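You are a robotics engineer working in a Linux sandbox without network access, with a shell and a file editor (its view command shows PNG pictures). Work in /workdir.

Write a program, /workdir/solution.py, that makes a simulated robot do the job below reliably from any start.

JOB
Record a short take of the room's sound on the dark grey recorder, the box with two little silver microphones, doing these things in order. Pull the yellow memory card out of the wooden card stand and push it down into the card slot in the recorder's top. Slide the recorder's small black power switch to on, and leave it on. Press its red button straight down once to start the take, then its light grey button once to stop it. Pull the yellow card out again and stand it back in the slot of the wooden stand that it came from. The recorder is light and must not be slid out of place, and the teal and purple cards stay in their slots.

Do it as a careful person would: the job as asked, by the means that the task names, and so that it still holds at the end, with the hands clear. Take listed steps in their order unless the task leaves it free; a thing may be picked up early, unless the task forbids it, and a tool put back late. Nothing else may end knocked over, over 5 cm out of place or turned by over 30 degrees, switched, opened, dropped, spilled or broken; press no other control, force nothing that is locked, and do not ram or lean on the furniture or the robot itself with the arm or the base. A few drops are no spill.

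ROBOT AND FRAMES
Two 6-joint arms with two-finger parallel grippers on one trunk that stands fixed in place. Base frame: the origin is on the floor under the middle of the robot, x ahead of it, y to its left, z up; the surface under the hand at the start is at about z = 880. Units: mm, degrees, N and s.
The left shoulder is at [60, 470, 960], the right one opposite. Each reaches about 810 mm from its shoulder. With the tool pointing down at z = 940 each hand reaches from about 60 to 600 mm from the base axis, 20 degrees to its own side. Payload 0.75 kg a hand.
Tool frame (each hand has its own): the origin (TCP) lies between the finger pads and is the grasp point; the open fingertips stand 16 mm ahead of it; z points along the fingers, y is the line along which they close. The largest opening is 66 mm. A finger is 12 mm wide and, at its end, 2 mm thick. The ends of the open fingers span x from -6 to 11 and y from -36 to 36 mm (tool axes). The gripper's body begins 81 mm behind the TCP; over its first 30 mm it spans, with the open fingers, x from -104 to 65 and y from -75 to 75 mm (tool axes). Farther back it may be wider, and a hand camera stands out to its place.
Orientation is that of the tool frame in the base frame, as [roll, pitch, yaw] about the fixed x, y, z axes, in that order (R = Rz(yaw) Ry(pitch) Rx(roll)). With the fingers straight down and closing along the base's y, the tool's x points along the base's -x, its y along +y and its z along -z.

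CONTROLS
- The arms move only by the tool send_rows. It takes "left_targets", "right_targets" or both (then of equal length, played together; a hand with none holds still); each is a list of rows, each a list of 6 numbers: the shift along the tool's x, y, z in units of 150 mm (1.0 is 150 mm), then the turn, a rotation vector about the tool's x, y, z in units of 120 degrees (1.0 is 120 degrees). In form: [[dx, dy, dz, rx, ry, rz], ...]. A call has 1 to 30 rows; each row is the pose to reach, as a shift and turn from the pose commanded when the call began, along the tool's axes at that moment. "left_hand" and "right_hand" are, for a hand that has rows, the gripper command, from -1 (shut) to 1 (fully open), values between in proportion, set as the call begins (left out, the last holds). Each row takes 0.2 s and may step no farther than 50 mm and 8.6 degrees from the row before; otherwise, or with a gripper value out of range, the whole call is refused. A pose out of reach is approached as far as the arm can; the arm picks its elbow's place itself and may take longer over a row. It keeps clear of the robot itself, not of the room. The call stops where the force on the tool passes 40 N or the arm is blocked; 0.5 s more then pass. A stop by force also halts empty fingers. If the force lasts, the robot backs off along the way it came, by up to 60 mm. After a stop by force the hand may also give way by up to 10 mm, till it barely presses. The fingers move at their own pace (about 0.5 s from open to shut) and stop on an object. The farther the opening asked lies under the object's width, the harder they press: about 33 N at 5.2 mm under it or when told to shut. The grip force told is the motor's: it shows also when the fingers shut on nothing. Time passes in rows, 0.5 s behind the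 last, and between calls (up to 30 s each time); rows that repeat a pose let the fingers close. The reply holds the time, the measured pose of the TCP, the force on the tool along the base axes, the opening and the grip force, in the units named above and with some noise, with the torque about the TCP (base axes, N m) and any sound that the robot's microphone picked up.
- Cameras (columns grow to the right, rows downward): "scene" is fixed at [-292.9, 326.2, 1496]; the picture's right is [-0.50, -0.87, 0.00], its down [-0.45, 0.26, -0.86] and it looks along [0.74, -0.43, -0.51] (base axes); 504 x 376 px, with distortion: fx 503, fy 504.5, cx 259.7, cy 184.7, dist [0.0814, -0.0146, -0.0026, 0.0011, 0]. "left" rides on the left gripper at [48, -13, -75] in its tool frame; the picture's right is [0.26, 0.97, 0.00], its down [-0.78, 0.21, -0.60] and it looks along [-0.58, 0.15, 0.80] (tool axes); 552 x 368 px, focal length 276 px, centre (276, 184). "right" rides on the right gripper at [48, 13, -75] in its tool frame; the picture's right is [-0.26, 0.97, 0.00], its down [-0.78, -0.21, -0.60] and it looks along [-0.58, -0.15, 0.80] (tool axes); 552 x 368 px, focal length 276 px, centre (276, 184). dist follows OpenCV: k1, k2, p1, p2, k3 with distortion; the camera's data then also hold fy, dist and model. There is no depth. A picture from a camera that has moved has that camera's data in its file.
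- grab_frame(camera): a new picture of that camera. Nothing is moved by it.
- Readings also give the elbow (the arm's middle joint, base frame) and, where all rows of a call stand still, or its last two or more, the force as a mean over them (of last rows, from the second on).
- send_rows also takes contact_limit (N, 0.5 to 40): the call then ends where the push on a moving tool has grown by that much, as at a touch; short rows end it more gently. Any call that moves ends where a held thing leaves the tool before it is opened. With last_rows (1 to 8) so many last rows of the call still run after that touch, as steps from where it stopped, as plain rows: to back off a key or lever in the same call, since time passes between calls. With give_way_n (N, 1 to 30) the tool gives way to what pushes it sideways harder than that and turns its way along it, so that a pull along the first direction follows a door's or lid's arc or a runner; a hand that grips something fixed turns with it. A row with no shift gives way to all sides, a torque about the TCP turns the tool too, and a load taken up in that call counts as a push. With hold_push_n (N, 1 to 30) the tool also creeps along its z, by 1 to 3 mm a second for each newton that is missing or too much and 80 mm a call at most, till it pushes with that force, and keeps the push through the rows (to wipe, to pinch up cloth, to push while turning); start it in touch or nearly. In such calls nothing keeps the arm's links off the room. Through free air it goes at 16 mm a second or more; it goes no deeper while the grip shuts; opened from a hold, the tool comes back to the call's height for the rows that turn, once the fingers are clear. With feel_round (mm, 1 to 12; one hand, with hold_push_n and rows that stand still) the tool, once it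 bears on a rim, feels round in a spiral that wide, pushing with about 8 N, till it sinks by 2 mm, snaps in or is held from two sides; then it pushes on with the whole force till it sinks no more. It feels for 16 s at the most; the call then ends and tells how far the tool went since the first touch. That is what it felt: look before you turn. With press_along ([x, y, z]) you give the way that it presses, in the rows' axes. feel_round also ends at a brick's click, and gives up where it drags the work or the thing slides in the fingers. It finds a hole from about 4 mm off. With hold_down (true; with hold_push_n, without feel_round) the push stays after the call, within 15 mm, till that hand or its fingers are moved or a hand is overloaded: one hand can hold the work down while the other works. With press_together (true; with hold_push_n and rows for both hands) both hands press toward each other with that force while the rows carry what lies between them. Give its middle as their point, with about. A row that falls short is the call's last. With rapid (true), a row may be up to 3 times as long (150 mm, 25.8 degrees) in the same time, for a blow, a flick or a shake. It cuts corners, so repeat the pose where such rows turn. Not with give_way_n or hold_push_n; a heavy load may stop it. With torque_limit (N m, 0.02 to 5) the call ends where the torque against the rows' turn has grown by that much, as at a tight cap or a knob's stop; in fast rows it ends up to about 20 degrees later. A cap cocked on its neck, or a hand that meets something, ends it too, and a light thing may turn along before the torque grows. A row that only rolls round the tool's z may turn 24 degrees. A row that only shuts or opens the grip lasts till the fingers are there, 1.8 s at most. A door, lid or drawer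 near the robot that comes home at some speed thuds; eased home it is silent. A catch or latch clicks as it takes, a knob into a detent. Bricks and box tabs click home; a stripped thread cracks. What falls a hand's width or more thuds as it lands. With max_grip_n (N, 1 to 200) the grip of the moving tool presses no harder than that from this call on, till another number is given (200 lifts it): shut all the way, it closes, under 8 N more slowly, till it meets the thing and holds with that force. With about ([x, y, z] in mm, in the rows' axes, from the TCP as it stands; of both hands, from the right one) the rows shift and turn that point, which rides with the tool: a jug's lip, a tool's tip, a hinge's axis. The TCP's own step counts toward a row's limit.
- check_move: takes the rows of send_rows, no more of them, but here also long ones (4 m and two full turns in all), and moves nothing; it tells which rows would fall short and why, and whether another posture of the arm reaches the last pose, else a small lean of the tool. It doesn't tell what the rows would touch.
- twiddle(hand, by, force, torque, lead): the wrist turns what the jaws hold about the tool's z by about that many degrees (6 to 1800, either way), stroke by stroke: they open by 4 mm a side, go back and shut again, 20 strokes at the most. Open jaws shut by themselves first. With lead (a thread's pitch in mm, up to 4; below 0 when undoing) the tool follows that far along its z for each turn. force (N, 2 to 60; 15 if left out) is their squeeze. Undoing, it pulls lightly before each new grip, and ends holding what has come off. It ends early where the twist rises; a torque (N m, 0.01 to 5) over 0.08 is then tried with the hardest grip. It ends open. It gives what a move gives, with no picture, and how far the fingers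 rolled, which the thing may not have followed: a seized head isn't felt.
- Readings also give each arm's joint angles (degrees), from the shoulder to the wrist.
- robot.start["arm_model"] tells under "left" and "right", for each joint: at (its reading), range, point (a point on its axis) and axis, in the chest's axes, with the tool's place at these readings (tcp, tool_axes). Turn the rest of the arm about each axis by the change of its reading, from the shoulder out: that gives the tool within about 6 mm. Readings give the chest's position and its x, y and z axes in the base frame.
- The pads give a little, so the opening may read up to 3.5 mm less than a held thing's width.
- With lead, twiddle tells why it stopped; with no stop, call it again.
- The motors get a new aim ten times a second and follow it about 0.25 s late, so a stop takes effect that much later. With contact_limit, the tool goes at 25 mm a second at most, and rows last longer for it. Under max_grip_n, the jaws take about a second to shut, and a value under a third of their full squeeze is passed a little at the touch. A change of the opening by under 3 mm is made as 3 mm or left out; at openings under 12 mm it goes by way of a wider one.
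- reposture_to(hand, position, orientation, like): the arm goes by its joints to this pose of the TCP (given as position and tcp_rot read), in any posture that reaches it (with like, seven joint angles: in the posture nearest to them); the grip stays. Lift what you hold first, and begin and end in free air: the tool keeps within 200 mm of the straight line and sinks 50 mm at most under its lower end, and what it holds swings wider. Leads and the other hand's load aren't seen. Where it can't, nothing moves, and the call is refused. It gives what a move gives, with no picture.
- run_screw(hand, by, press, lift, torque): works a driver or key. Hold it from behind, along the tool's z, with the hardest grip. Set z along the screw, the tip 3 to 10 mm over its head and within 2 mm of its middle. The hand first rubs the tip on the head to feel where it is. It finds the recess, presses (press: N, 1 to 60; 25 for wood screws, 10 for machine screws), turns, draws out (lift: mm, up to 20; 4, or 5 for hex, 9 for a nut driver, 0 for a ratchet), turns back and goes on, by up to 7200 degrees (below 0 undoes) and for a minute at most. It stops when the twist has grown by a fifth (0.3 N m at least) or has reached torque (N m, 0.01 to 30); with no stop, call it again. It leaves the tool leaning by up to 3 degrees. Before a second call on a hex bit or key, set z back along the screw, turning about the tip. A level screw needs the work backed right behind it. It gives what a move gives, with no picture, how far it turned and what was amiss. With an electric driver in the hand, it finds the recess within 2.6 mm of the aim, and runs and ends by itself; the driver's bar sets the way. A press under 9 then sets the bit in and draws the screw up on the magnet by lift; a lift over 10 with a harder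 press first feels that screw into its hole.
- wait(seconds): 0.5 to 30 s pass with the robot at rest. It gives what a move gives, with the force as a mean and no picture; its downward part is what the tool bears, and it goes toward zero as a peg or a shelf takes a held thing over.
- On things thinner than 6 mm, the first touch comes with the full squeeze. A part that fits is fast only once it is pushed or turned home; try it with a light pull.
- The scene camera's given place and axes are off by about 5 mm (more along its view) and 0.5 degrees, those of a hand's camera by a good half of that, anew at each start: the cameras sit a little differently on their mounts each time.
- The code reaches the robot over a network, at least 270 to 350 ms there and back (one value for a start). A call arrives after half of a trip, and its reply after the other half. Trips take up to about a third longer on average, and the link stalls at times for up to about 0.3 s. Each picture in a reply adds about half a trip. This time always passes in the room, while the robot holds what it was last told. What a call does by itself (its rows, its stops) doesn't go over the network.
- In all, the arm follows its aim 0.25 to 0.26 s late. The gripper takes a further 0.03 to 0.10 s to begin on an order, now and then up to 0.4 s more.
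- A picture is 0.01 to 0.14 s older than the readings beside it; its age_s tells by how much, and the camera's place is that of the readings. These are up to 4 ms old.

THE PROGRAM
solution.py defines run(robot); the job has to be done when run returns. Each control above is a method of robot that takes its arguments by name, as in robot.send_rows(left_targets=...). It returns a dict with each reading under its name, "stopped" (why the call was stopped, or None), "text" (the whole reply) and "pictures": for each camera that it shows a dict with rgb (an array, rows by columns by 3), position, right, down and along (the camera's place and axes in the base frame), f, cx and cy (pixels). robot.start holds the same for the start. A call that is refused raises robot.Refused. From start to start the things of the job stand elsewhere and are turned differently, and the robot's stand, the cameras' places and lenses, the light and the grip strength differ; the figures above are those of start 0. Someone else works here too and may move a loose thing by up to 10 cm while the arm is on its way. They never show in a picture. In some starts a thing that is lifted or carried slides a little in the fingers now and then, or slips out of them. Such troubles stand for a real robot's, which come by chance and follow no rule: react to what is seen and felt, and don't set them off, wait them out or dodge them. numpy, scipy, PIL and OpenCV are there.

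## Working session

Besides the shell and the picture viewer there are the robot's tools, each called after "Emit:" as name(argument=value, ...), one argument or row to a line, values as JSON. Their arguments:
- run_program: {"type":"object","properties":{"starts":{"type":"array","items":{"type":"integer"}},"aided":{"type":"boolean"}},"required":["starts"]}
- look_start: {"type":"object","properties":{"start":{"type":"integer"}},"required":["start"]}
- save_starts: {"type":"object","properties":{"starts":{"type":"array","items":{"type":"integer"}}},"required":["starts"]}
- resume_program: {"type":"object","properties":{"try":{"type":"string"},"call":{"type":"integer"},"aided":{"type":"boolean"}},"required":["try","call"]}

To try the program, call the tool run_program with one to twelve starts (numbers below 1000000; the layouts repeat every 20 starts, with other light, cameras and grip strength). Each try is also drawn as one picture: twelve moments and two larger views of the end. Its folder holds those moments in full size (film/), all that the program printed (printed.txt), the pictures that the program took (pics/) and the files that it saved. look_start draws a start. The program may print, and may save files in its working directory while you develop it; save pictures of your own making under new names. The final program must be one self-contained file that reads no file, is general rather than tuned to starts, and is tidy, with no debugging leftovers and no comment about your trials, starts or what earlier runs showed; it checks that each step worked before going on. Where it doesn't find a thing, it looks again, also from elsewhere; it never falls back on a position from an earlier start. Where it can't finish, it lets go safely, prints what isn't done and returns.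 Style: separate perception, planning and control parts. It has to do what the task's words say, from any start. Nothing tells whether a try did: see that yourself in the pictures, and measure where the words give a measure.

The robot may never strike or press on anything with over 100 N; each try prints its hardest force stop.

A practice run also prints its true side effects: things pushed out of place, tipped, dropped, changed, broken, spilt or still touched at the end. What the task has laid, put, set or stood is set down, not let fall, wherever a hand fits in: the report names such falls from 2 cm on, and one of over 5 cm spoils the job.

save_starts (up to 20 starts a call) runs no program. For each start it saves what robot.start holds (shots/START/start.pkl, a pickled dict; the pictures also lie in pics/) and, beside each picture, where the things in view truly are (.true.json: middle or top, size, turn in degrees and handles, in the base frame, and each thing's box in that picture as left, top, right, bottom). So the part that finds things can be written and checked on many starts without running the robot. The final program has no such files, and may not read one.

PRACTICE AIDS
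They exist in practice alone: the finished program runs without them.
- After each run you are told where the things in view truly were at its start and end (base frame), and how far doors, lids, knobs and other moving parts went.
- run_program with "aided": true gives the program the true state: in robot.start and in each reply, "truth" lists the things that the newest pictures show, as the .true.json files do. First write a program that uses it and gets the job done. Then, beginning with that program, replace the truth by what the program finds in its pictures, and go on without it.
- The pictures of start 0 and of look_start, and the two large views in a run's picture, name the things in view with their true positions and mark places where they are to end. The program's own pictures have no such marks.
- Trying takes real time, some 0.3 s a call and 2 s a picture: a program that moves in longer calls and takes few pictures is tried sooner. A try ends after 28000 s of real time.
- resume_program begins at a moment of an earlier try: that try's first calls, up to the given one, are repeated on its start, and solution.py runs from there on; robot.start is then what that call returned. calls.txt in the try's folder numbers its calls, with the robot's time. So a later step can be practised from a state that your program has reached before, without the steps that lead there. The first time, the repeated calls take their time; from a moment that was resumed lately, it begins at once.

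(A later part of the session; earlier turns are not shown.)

View /workdir/pics/a.png

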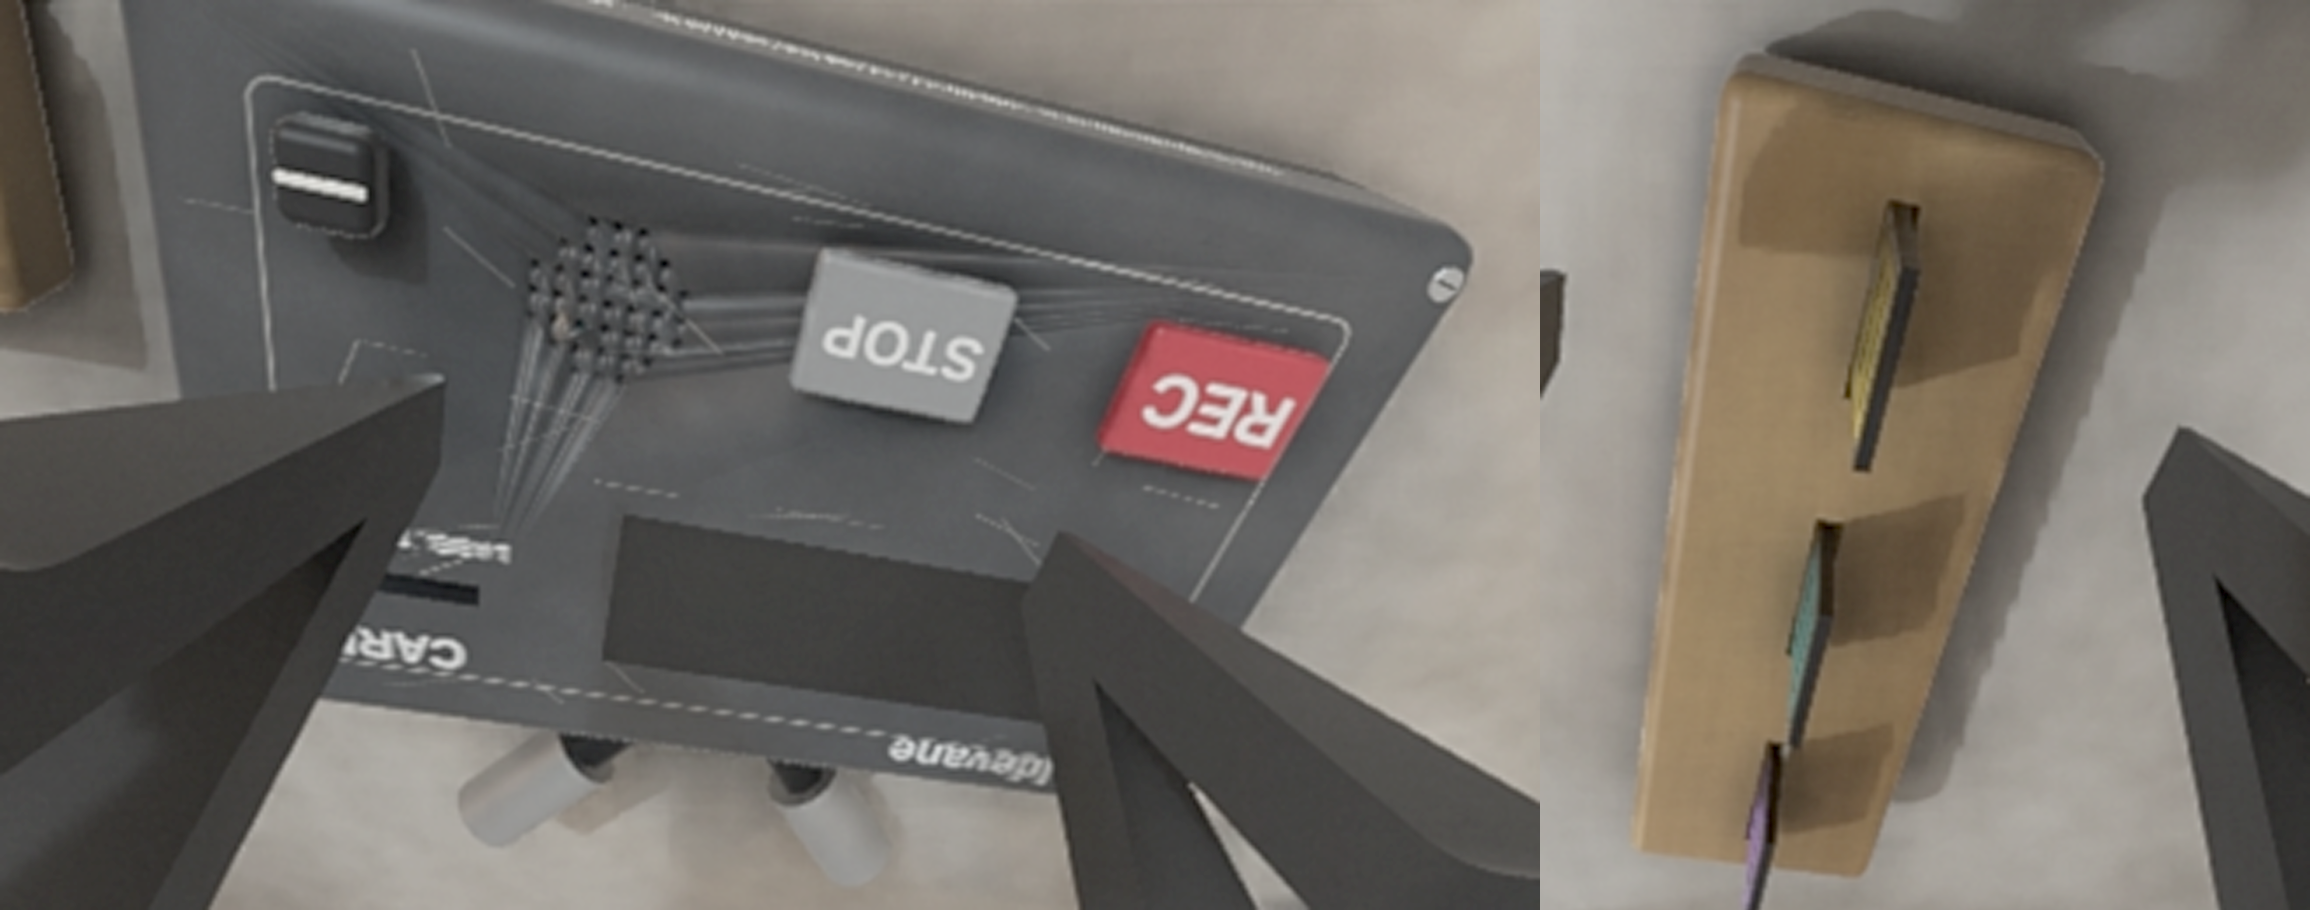

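```bash
cd /workdir; cat > tools/common.py <<'E'
import cv2, json, numpy as np, pickle, glob
from scipy.spatial.transform import Rotation as Ro
np.set_printoptions(precision=2,suppress=True,linewidth=170)
def loadpic(path):
    p=json.load(open(path[:-4]+'.json'))
    for k in ['position','right','down','along']: p[k]=np.array(p[k])
    p['rgb']=cv2.imread(path)[:,:,::-1].copy()
    return p
def campose(p):
    R=np.stack([p['right'],p['down'],p['along']],1)
    u,s,vt=np.linalg.svd(R)
    T=np.eye(4);T[:3,:3]=u@vt;T[:3,3]=p['position'];return T
def proj(T,X,f=276.3,c=(276,184)):
    q=(np.asarray(X,float)-T[:3,3])@T[:3,:3]
    return q[...,:2]/q[...,2:]*f+np.array(c)
def ortho(p,T,x0,x1,y0,y1,z,s):
    xs=np.arange(x1,x0,-1/s); ys=np.arange(y1,y0,-1/s)
    X,Y=np.meshgrid(xs,ys,indexing='ij')
    uv=proj(T,np.stack([X,Y,X*0+z],-1)).astype(np.float32)-0.5
    return cv2.remap(p['rgb'],uv[...,0],uv[...,1],cv2.INTER_CUBIC)
def gam(a,g=0.65): return (255*(a/255.)**g).astype(np.uint8)
E
python3 - <<'E'
import sys; sys.path.insert(0,'tools')
from common import *
d='runs/002_start0/pics/'
out=[]
for n in ['002','004','026','029']:
    p=loadpic(d+n+'_left.png');T=campose(p)
    o=gam(ortho(p,T,444-80,444+80,230-110,230+110,918,4)).copy()
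    for k in range(-100,101,20):
        cv2.putText(o,str(k),(int((110-k)*4)-8,12),0,0.4,(255,255,0));cv2.line(o,(int((110-k)*4),14),(int((110-k)*4),24),(255,255,0))
        cv2.putText(o,str(k),(12,int((80-k)*4)+4),0,0.4,(255,255,0));cv2.line(o,(0,int((80-k)*4)),(10,int((80-k)*4)),(255,255,0))
    for x,y in [(25,-55),(-28,55),(-28,10),(-34,-60)]:
        cv2.drawMarker(o,(int((110-y)*4),int((80-x)*4)),(0,255,0),0,10)
    out.append(o)
cv2.imwrite('pics/a.png',np.vstack([np.hstack(out[:2]),np.hstack(out[2:])])[:,:,::-1])
E
```

```text
(no output)
```

View /workdir/pics/a.png

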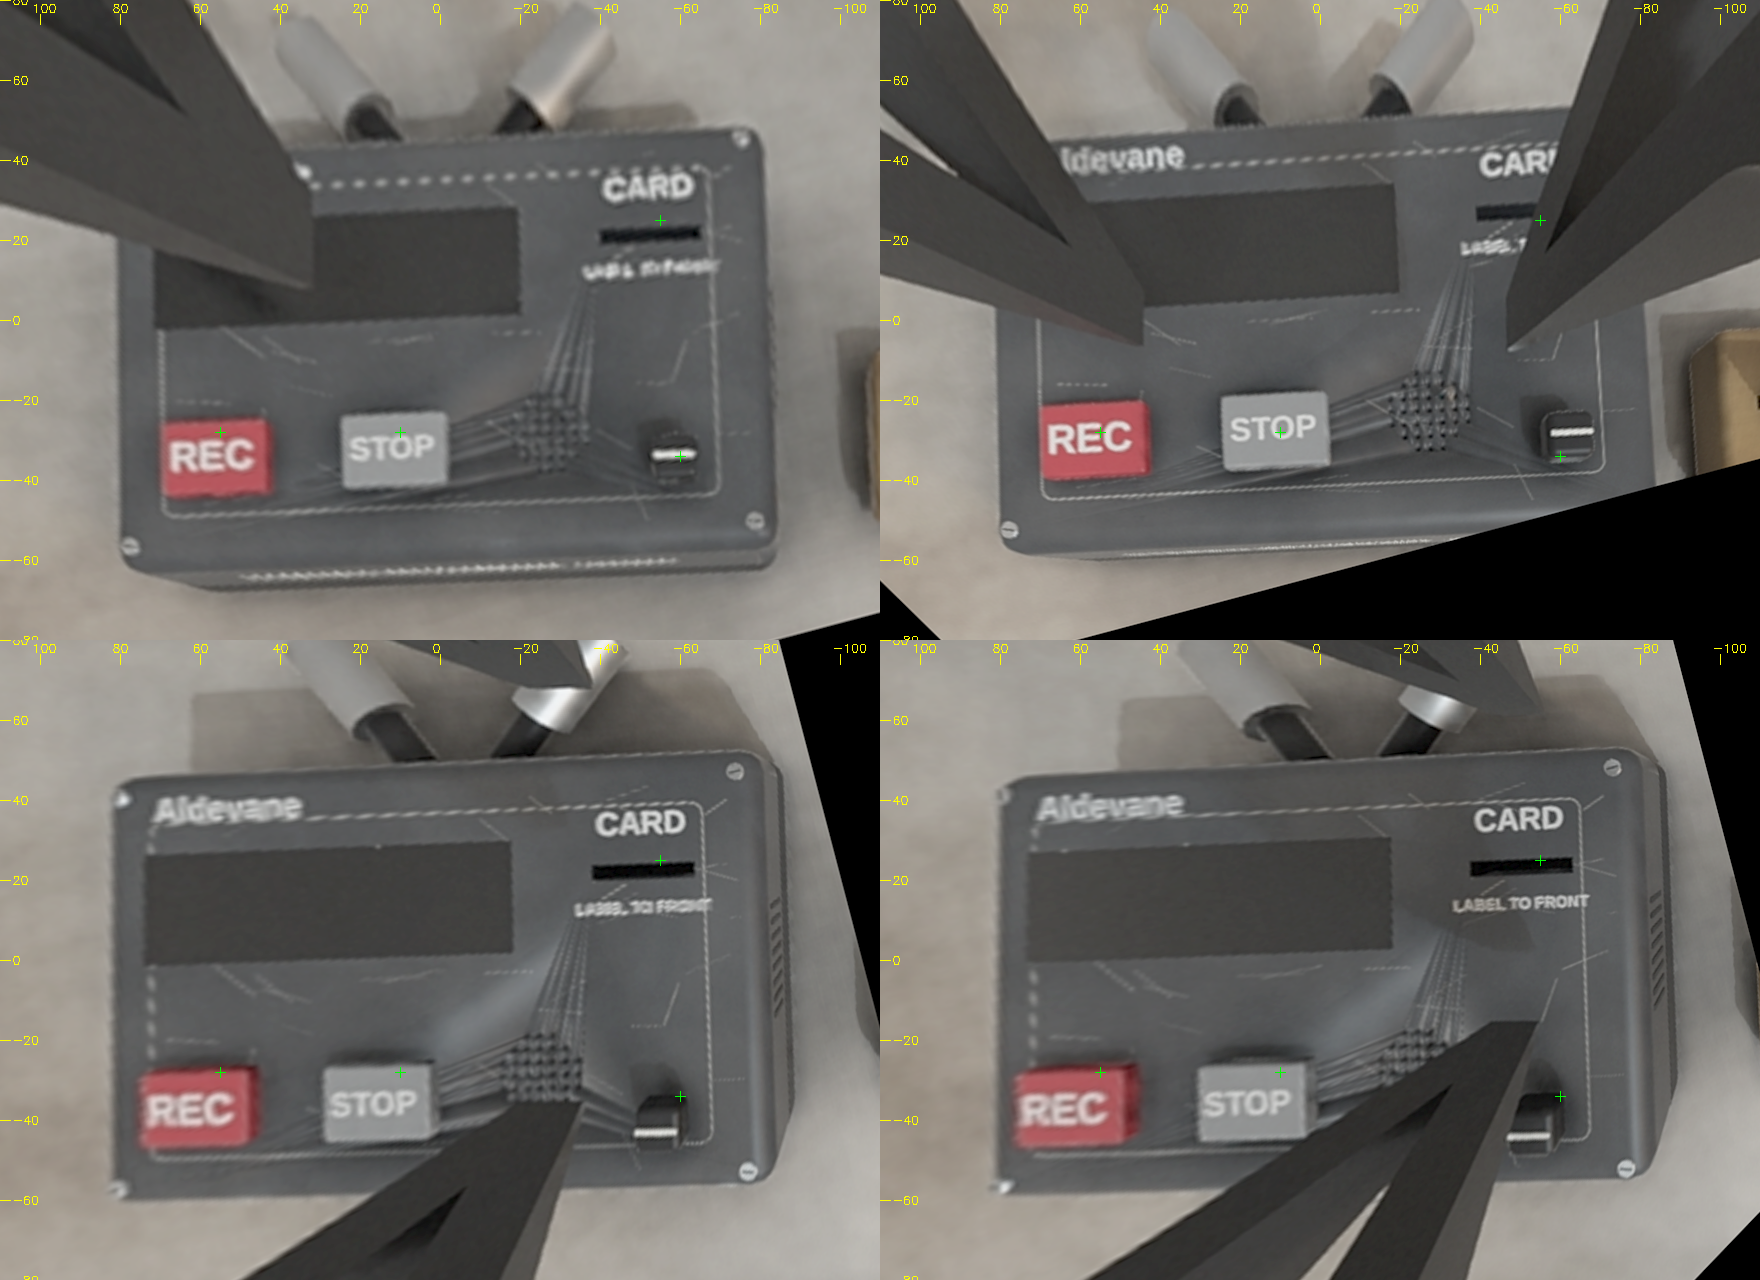

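```bash
cd /workdir; cat > tools/calib_rec.py <<'E'
import sys; sys.path.insert(0,'tools')
from common import *
from scipy.optimize import least_squares
from scipy.ndimage import map_coordinates, gaussian_filter1d
P0=dict(lx0=-42.5,lx1=42.5,ly0=-68.5,ly1=68.5,dx0=4,dx1=32,dy0=-21,dy1=70,dz=0.3,sw=2,sl=13,bw=9,bl=12.5,bz=4,bx=-28,gy=10,ry=55,kx=-34,ky=-60,kz=10)
def edges(p):
    E=[]
    def rect(x0,x1,y0,y1,z,kind,m,name):
        c=[(x0,y0),(x1,y0),(x1,y1),(x0,y1)]
        for i in range(4):
            a=np.array([*c[i],z],float);b=np.array([*c[(i+1)%4],z],float)
            E.append((a,b,kind,m,name+str(i)))
    rect(p['lx0'],p['lx1'],p['ly0'],p['ly1'],0,0,4,'line')
    rect(p['dx0'],p['dx1'],p['dy0'],p['dy1'],p['dz'],1,1.5,'disp')
    rect(25-p['sw'],25+p['sw'],-55-p['sl'],-55+p['sl'],0,1,1,'slot')
    rect(p['bx']-p['bw'],p['bx']+p['bw'],p['gy']-p['bl'],p['gy']+p['bl'],p['bz'],-1,2,'grey')
    rect(p['bx']-p['bw'],p['bx']+p['bw'],p['ry']-p['bl'],p['ry']+p['bl'],p['bz'],-2,2,'red')
    E.append((np.array([p['kx'],p['ky']-4,p['kz']]),np.array([p['kx'],p['ky']+4,p['kz']]),0,0.5,'knob'))
    return E
E0=edges(P0)
FR=[np.linspace(m/np.linalg.norm(b-a),1-m/np.linalg.norm(b-a),max(2,int(np.linalg.norm(b-a)/2.5))) for a,b,k,m,n in E0]
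def pts(p):
    X=[];D=[];K=[];N=[]
    for (a,b,k,m,n),fr in zip(edges(p),FR):
        for t in fr: X.append(a+(b-a)*t);D.append((b-a)/np.linalg.norm(b-a));K.append(k);N.append(n)
    return np.array(X),np.array(D),np.array(K),np.array(N)
def measure(rgb,T,X,D,K,rng):
    g=rgb.astype(np.float32).mean(2); red=rgb[...,0].astype(np.float32)
    uv=proj(T,X); t=proj(T,X+D*0.1)-uv; t/=np.linalg.norm(t,axis=1)[:,None]
    out=np.cross(D,[0,0,1]); o=proj(T,X+out*0.1)-uv
    n=np.stack([t[:,1],-t[:,0]],1); n*=np.sign((n*o).sum(1))[:,None]
    s=np.arange(-rng-3,rng+3.01,0.25); a=np.arange(-3,3.1,1)
    q=uv[:,None,None]+n[:,None,None]*s[None,:,None,None]+t[:,None,None]*a[None,None,:,None]-0.5
    pr=map_coordinates(g,[q[...,1],q[...,0]],order=1,mode='nearest').mean(2)
    pr2=map_coordinates(red,[q[...,1],q[...,0]],order=1,mode='nearest').mean(2)
    pr[K==-2]=pr2[K==-2]
    d1=gaussian_filter1d(pr,2.5,axis=1,order=1)*4; d2=-gaussian_filter1d(pr,3.2,axis=1,order=2)*16
    r=np.where((K==0)[:,None],d2,d1*np.sign(K)[:,None])[:,12:-12]; ss=s[12:-12]
    i=r.argmax(1); ok=(i>0)&(i<len(ss)-1); i=np.clip(i,1,len(ss)-2); j=np.arange(len(i))
    a,b,c=r[j,i-1],r[j,i],r[j,i+1]
    off=ss[i]+0.25*0.5*(a-c)/(a-2*b+c-1e-9)
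    ok&=(b>3)&(uv[:,0]>4)&(uv[:,0]<548)&(uv[:,1]>4)&(uv[:,1]<364)&(pr.max(1)>45)
    return uv+n*off[:,None],n,ok
def upd(T,v):
    U=np.eye(4);U[:3,:3]=Ro.from_rotvec(v[:3]/100).as_matrix();U[:3,3]=v[3:]
    return U@T
if __name__=='__main__':
    d='runs/002_start0/pics/'
    names=['002','004','007','016','019','024','026','029']
    pics=[loadpic(d+n+'_left.png') for n in names]
    Ts=[]
    for p in pics:
        T=campose(p);T[:3,3]-=[444,230,918];
        X,D,K,N=pts(P0)
        best=None
        for dx in [-6,-3,0,3,6]:
          for dy in [-4,0,4]:
            U=upd(T,np.array([0,0,-4.4,dx,dy,0]))
            for rng in [6,4,3,2]:
                m,n,ok=measure(p['rgb'],U,X,D,K,rng)
                f=lambda v:np.r_[((proj(upd(U,v),X[ok])-m[ok])*n[ok]).sum(1),v*0.1]
                U=upd(U,least_squares(f,np.zeros(6),loss='cauchy',f_scale=rng/4,max_nfev=8).x)
            sc=(np.abs(((proj(U,X)-m)*n).sum(1))[ok]<0.6).sum()
            if best is None or sc>best[0]: best=(sc,U)
        Ts.append(best[1]);print(best[0])
    free=[k for k in P0 if k not in ('bx','gy','ry','ky')]
    p=dict(P0)
    for rng in [4,3,2,2,1.5]:
        X,D,K,N=pts(p)
        M=[measure(pc['rgb'],T,X,D,K,rng) for pc,T in zip(pics,Ts)]
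        def f(v):
            q=dict(p);q.update(zip(free,v[:len(free)]));X=pts(q)[0]
            return np.concatenate([((proj(upd(T,v[len(free)+6*i:][:6]),X[ok])-m[ok])*n[ok]).sum(1) for i,(T,(m,n,ok)) in enumerate(zip(Ts,M))])
        r=least_squares(f,np.r_[[p[k] for k in free],np.zeros(6*len(Ts))],loss='cauchy',f_scale=0.3,max_nfev=30)
        p.update(zip(free,r.x));Ts=[upd(T,r.x[len(free)+6*i:][:6]) for i,T in enumerate(Ts)]
        print({k:round(float(v),2) for k,v in p.items()},np.median(np.abs(r.fun)))
    out=[]
    X,D,K,N=pts(p)
    for pc,T in zip(pics,Ts):
        T0=campose(pc);T0[:3,3]-=[444,230,918]
        print('cam err',T[:3,3]-T0[:3,3],Ro.from_matrix(T[:3,:3]@T0[:3,:3].T).as_rotvec(degrees=True))
        o=gam(ortho(pc,T,-65,65,-95,95,0,3)).copy()
        for x in X: cv2.circle(o,(int(round((95-x[1])*3)),int(round((65-x[0])*3))),0,(0,255,0))
        out.append(o)
    cv2.imwrite('pics/a.png',np.vstack([np.hstack(out[:3]),np.hstack([out[3],out[6],out[7]])])[:,:,::-1])
    pickle.dump((names,Ts),open('tools/poses002.pkl','wb'))
E
python3 tools/calib_rec.py
cat > solution.py <<'E'
import numpy as np, pickle
from scipy.spatial.transform import Rotation as Ro
def pose(r):
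    return np.array(r['left_position']), Ro.from_euler('xyz',r['left_tcp_rot'],degrees=True).as_matrix()
def down(yaw,):
    return Ro.from_euler('xyz',[180,0,180+yaw],degrees=True).as_matrix()
def run(robot):
    r=robot.start
    T={t['name']:t for t in r['truth']}
    P,R=pose(r)
    log=[]
    def keep(r): return {k:v for k,v in r.items() if k not in('truth','pictures')}
    def go(p,Rn,hand=None,step=25,pic=False,hold=0,**kw):
        nonlocal P,R
        p=np.array(p,float)
        d=R.T@(p-P); w=Ro.from_matrix(R.T@Rn).as_rotvec(degrees=True)
        n=int(max(np.linalg.norm(d)/step,np.linalg.norm(w)/7,0))+1
        rows=[list(d*k/n/150)+list(w*k/n/120) for k in range(1,n+1)]
        rows+=[rows[-1]]*hold
        if hand is not None: kw['left_hand']=hand
        r=robot.send_rows(left_targets=rows,**kw)
        P,R=p,Rn
        e=dict(P=P,R=R,r=keep(r))
        if pic: e['pic']=robot.grab_frame(camera='left')['pictures']['left']
        log.append(e)
        return r
    def wait(s):
        r=robot.wait(seconds=s); log.append(dict(P=P,R=R,r=keep(r),wait=s))
    rec=np.array(T["recorder's card slot"]['top'])
    b=np.array([rec[0]-10,rec[1],1000.]); D=down(90)
    go(b+[0,0,40],D,pic=True); wait(1); wait(3)
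    go(b,D,pic=True); wait(1); wait(1); wait(3); wait(10)
    go(b,D,pic=True); go(b,D); go(b,D,hold=10)
    for ax,st,n in [(2,3,8),(0,1.5,8),(1,1.5,8)]:
        e=np.eye(3)[ax]*st
        for k in list(range(1,n+1))+list(range(n-1,-4,-1))+[-2,-1,0]:
            go(b+e*k,D,pic=(k%4==0))
    for ax in range(3):
        e=np.eye(3)[ax]*0.7
        for k in list(range(1,6))+list(range(4,-4,-1))+[-2,-1,0]:
            go(b,Ro.from_rotvec(e*k,degrees=True).as_matrix()@D,pic=(k in(5,-3)))
    pickle.dump((log,robot.start['arm_model'],keep(robot.start)),open('log.pkl','wb'))
E
```

```text
186
137
159
72
66
121
175
165
{'lx0': -41.56, 'lx1': 41.61, 'ly0': -70.07, 'ly1': 70.07, 'dx0': 6.12, 'dx1': 34.03, 'dy0': -21.84, 'dy1': 72.1, 'dz': -0.11, 'sw': 1.91, 'sl': 13.07, 'bw': 8.91, 'bl': 12.99, 'bz': 3.28, 'bx': -28.0, 'gy': 10.0, 'ry': 55.0, 'kx': -33.84, 'ky': -60.0, 'kz': 9.17} 0.06351033846544518
{'lx0': -41.47, 'lx1': 41.57, 'ly0': -70.19, 'ly1': 69.8, 'dx0': 6.14, 'dx1': 34.0, 'dy0': -22.01, 'dy1': 71.79, 'dz': -0.09, 'sw': 1.91, 'sl': 12.91, 'bw': 9.05, 'bl': 13.0, 'bz': 3.0, 'bx': -28.0, 'gy': 10.0, 'ry': 55.0, 'kx': -33.87, 'ky': -60.0, 'kz': 8.95} 0.0604107062195388
{'lx0': -41.47, 'lx1': 41.58, 'ly0': -70.19, 'ly1': 69.83, 'dx0': 6.14, 'dx1': 34.01, 'dy0': -22.01, 'dy1': 71.84, 'dz': -0.08, 'sw': 1.91, 'sl': 12.91, 'bw': 9.05, 'bl': 12.99, 'bz': 3.02, 'bx': -28.0, 'gy': 10.0, 'ry': 55.0, 'kx': -33.87, 'ky': -60.0, 'kz': 8.95} 0.0582129401804982
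{'lx0': -41.47, 'lx1': 41.58, 'ly0': -70.19, 'ly1': 69.84, 'dx0': 6.14, 'dx1': 34.01, 'dy0': -22.01, 'dy1': 71.84, 'dz': -0.08, 'sw': 1.91, 'sl': 12.91, 'bw': 9.05, 'bl': 12.99, 'bz': 3.02, 'bx': -28.0, 'gy': 10.0, 'ry': 55.0, 'kx': -33.87, 'ky': -60.0, 'kz': 8.95} 0.05821843489659582
{'lx0': -41.47, 'lx1': 41.59, 'ly0': -70.2, 'ly1': 69.88, 'dx0': 6.15, 'dx1': 34.02, 'dy0': -22.01, 'dy1': 71.89, 'dz': -0.08, 'sw': 1.91, 'sl': 12.91, 'bw': 9.05, 'bl': 12.99, 'bz': 3.04, 'bx': -28.0, 'gy': 10.0, 'ry': 55.0, 'kx': -33.88, 'ky': -60.0, 'kz': 8.96} 0.05672405511586952
cam err [-4.09 -1.74 -1.75] [ 0.89 -1.52 -2.15]
cam err [-4.2  -0.99 -1.8 ] [ 1.03 -1.47 -2.73]
cam err [-4.61 -1.88 -2.47] [ 1.15 -1.65 -2.59]
cam err [-0.31 -1.09 -0.17] [ 1.28 -1.91 -2.35]
cam err [ 0.35 -0.82 -0.32] [ 1.18 -1.89 -2.54]
cam err [-5.3  -2.21 -2.48] [ 1.13 -1.74 -2.35]
cam err [-4.21 -7.17 -1.92] [ 1.11 -1.81 -2.36]
cam err [-4.18 -7.09 -1.33] [ 1.07 -1.78 -2.56]
```

View /workdir/pics/a.png

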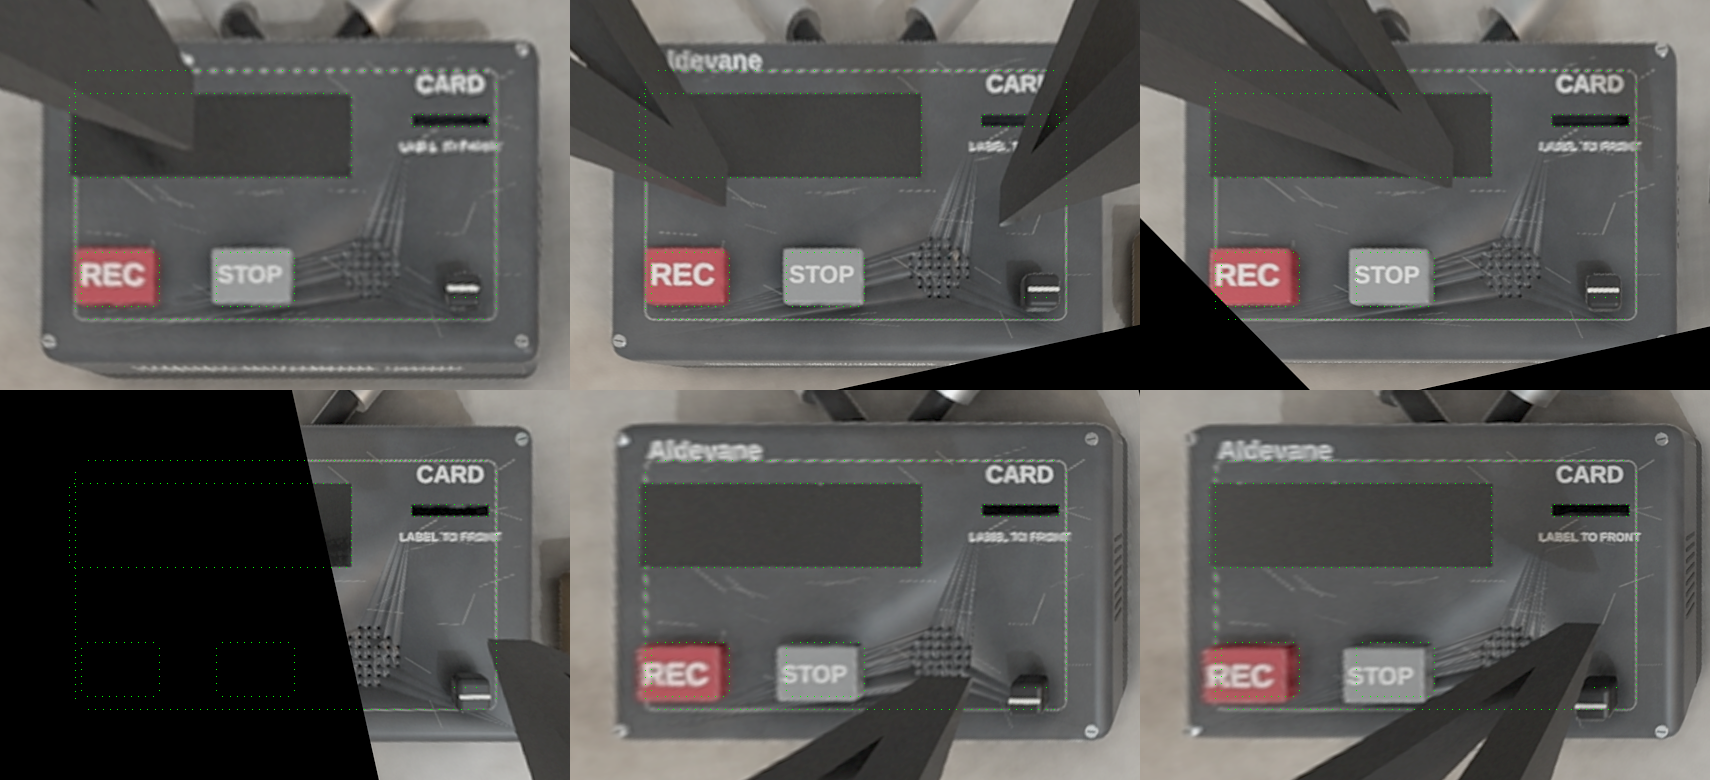

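Emit:
run_program(
  starts=[0],
  aided=true,
)

```text
start 0: the program ran to its end; ended at 164 s after 149 calls; force stops 0; side effects: none; picture: runs/003_start0/film.png
truly, at the start (base frame, mm): memory card middle [424.0, 95.0, 902.0], turned -90.0 degrees; recorder's card slot top [469.0, 175.0, 906.0], turned -90.0 degrees; recorder power switch middle [410.0, 170.0, 923.0], slid to 0.0 (shut 0.0, open 12.0); recorder's red button middle [416.0, 285.0, 920.0], slid to -0.0 (shut 0.0, open 2.0); recorder's grey button middle [416.0, 240.0, 920.0], slid to -0.0 (shut 0.0, open 2.0); card stand's left slot top [424.0, 95.0, 886.0], turned -90.0 degrees; aux channel fader middle [315.0, -458.0, 939.0], slid to -0.0 (shut 0.0, open 56.0); effects channel fader middle [317.0, -489.0, 939.0], slid to -0.0 (shut 0.0, open 56.0); computer channel fader middle [314.0, -427.0, 939.0], slid to -0.0 (shut 0.0, open 56.0); keys channel fader middle [313.0, -396.0, 939.0], slid to -0.0 (shut 0.0, open 56.0); main fader middle [319.0, -550.0, 939.0], slid to -0.0 (shut 0.0, open 56.0); aux pan knob middle [408.0, -454.0, 951.0], turned to 135.0 degrees (shut 0.0, open 270.0); effects pan knob middle [410.0, -485.0, 951.0], turned to 135.0 degrees (shut 0.0, open 270.0); guitar channel fader middle [311.0, -365.0, 939.0], slid to -0.0 (shut 0.0, open 56.0); computer pan knob middle [407.0, -423.0, 951.0], turned to 135.0 degrees (shut 0.0, open 270.0); keys pan knob middle [406.0, -392.0, 951.0], turned to 135.0 degrees (shut 0.0, open 270.0)
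truly, at the end (base frame, mm): memory card middle [424.0, 95.0, 902.0], turned -90.0 degrees; recorder's card slot top [469.0, 175.0, 906.0], turned -90.0 degrees; recorder power switch middle [410.0, 170.0, 923.0], slid to 0.0 (shut 0.0, open 12.0); recorder's red button middle [416.0, 285.0, 920.0], slid to -0.0 (shut 0.0, open 2.0); recorder's grey button middle [416.0, 240.0, 920.0], slid to -0.0 (shut 0.0, open 2.0); card stand's left slot top [424.0, 95.0, 886.0], turned -90.0 degrees; aux channel fader middle [315.0, -458.0, 939.0], slid to -0.0 (shut 0.0, open 56.0); effects channel fader middle [317.0, -489.0, 939.0], slid to -0.0 (shut 0.0, open 56.0); computer channel fader middle [314.0, -427.0, 939.0], slid to -0.0 (shut 0.0, open 56.0); desk recorder middle [468.0, 230.0, 899.0], turned -90.0 degrees; keys channel fader middle [313.0, -396.0, 939.0], slid to -0.0 (shut 0.0, open 56.0); main fader middle [319.0, -550.0, 939.0], slid to -0.0 (shut 0.0, open 56.0); aux pan knob middle [408.0, -454.0, 951.0], turned to 135.0 degrees (shut 0.0, open 270.0); effects pan knob middle [410.0, -485.0, 951.0], turned to 135.0 degrees (shut 0.0, open 270.0); guitar channel fader middle [311.0, -365.0, 939.0], slid to -0.0 (shut 0.0, open 56.0); computer pan knob middle [407.0, -423.0, 951.0], turned to 135.0 degrees (shut 0.0, open 270.0)
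truly, parts that move: recorder power switch slides from 0 (shut) to 12 (open) mm: 0 at the start, 0 to 0 on the way, 0 at the end; recorder's red button slides from 0 (shut) to 2 (open) mm: -0 at the start, -0 to -0 on the way, -0 at the end; recorder's grey button slides from 0 (shut) to 2 (open) mm: -0 at the start, -0 to -0 on the way, -0 at the end; aux channel fader slides from 0 (shut) to 56 (open) mm: -0 at the start, -0 to -0 on the way, -0 at the end; effects channel fader slides from 0 (shut) to 56 (open) mm: -0 at the start, -0 to -0 on the way, -0 at the end; computer channel fader slides from 0 (shut) to 56 (open) mm: -0 at the start, -0 to -0 on the way, -0 at the end; keys channel fader slides from 0 (shut) to 56 (open) mm: -0 at the start, -0 to -0 on the way, -0 at the end; main fader slides from 0 (shut) to 56 (open) mm: -0 at the start, -0 to -0 on the way, -0 at the end
```

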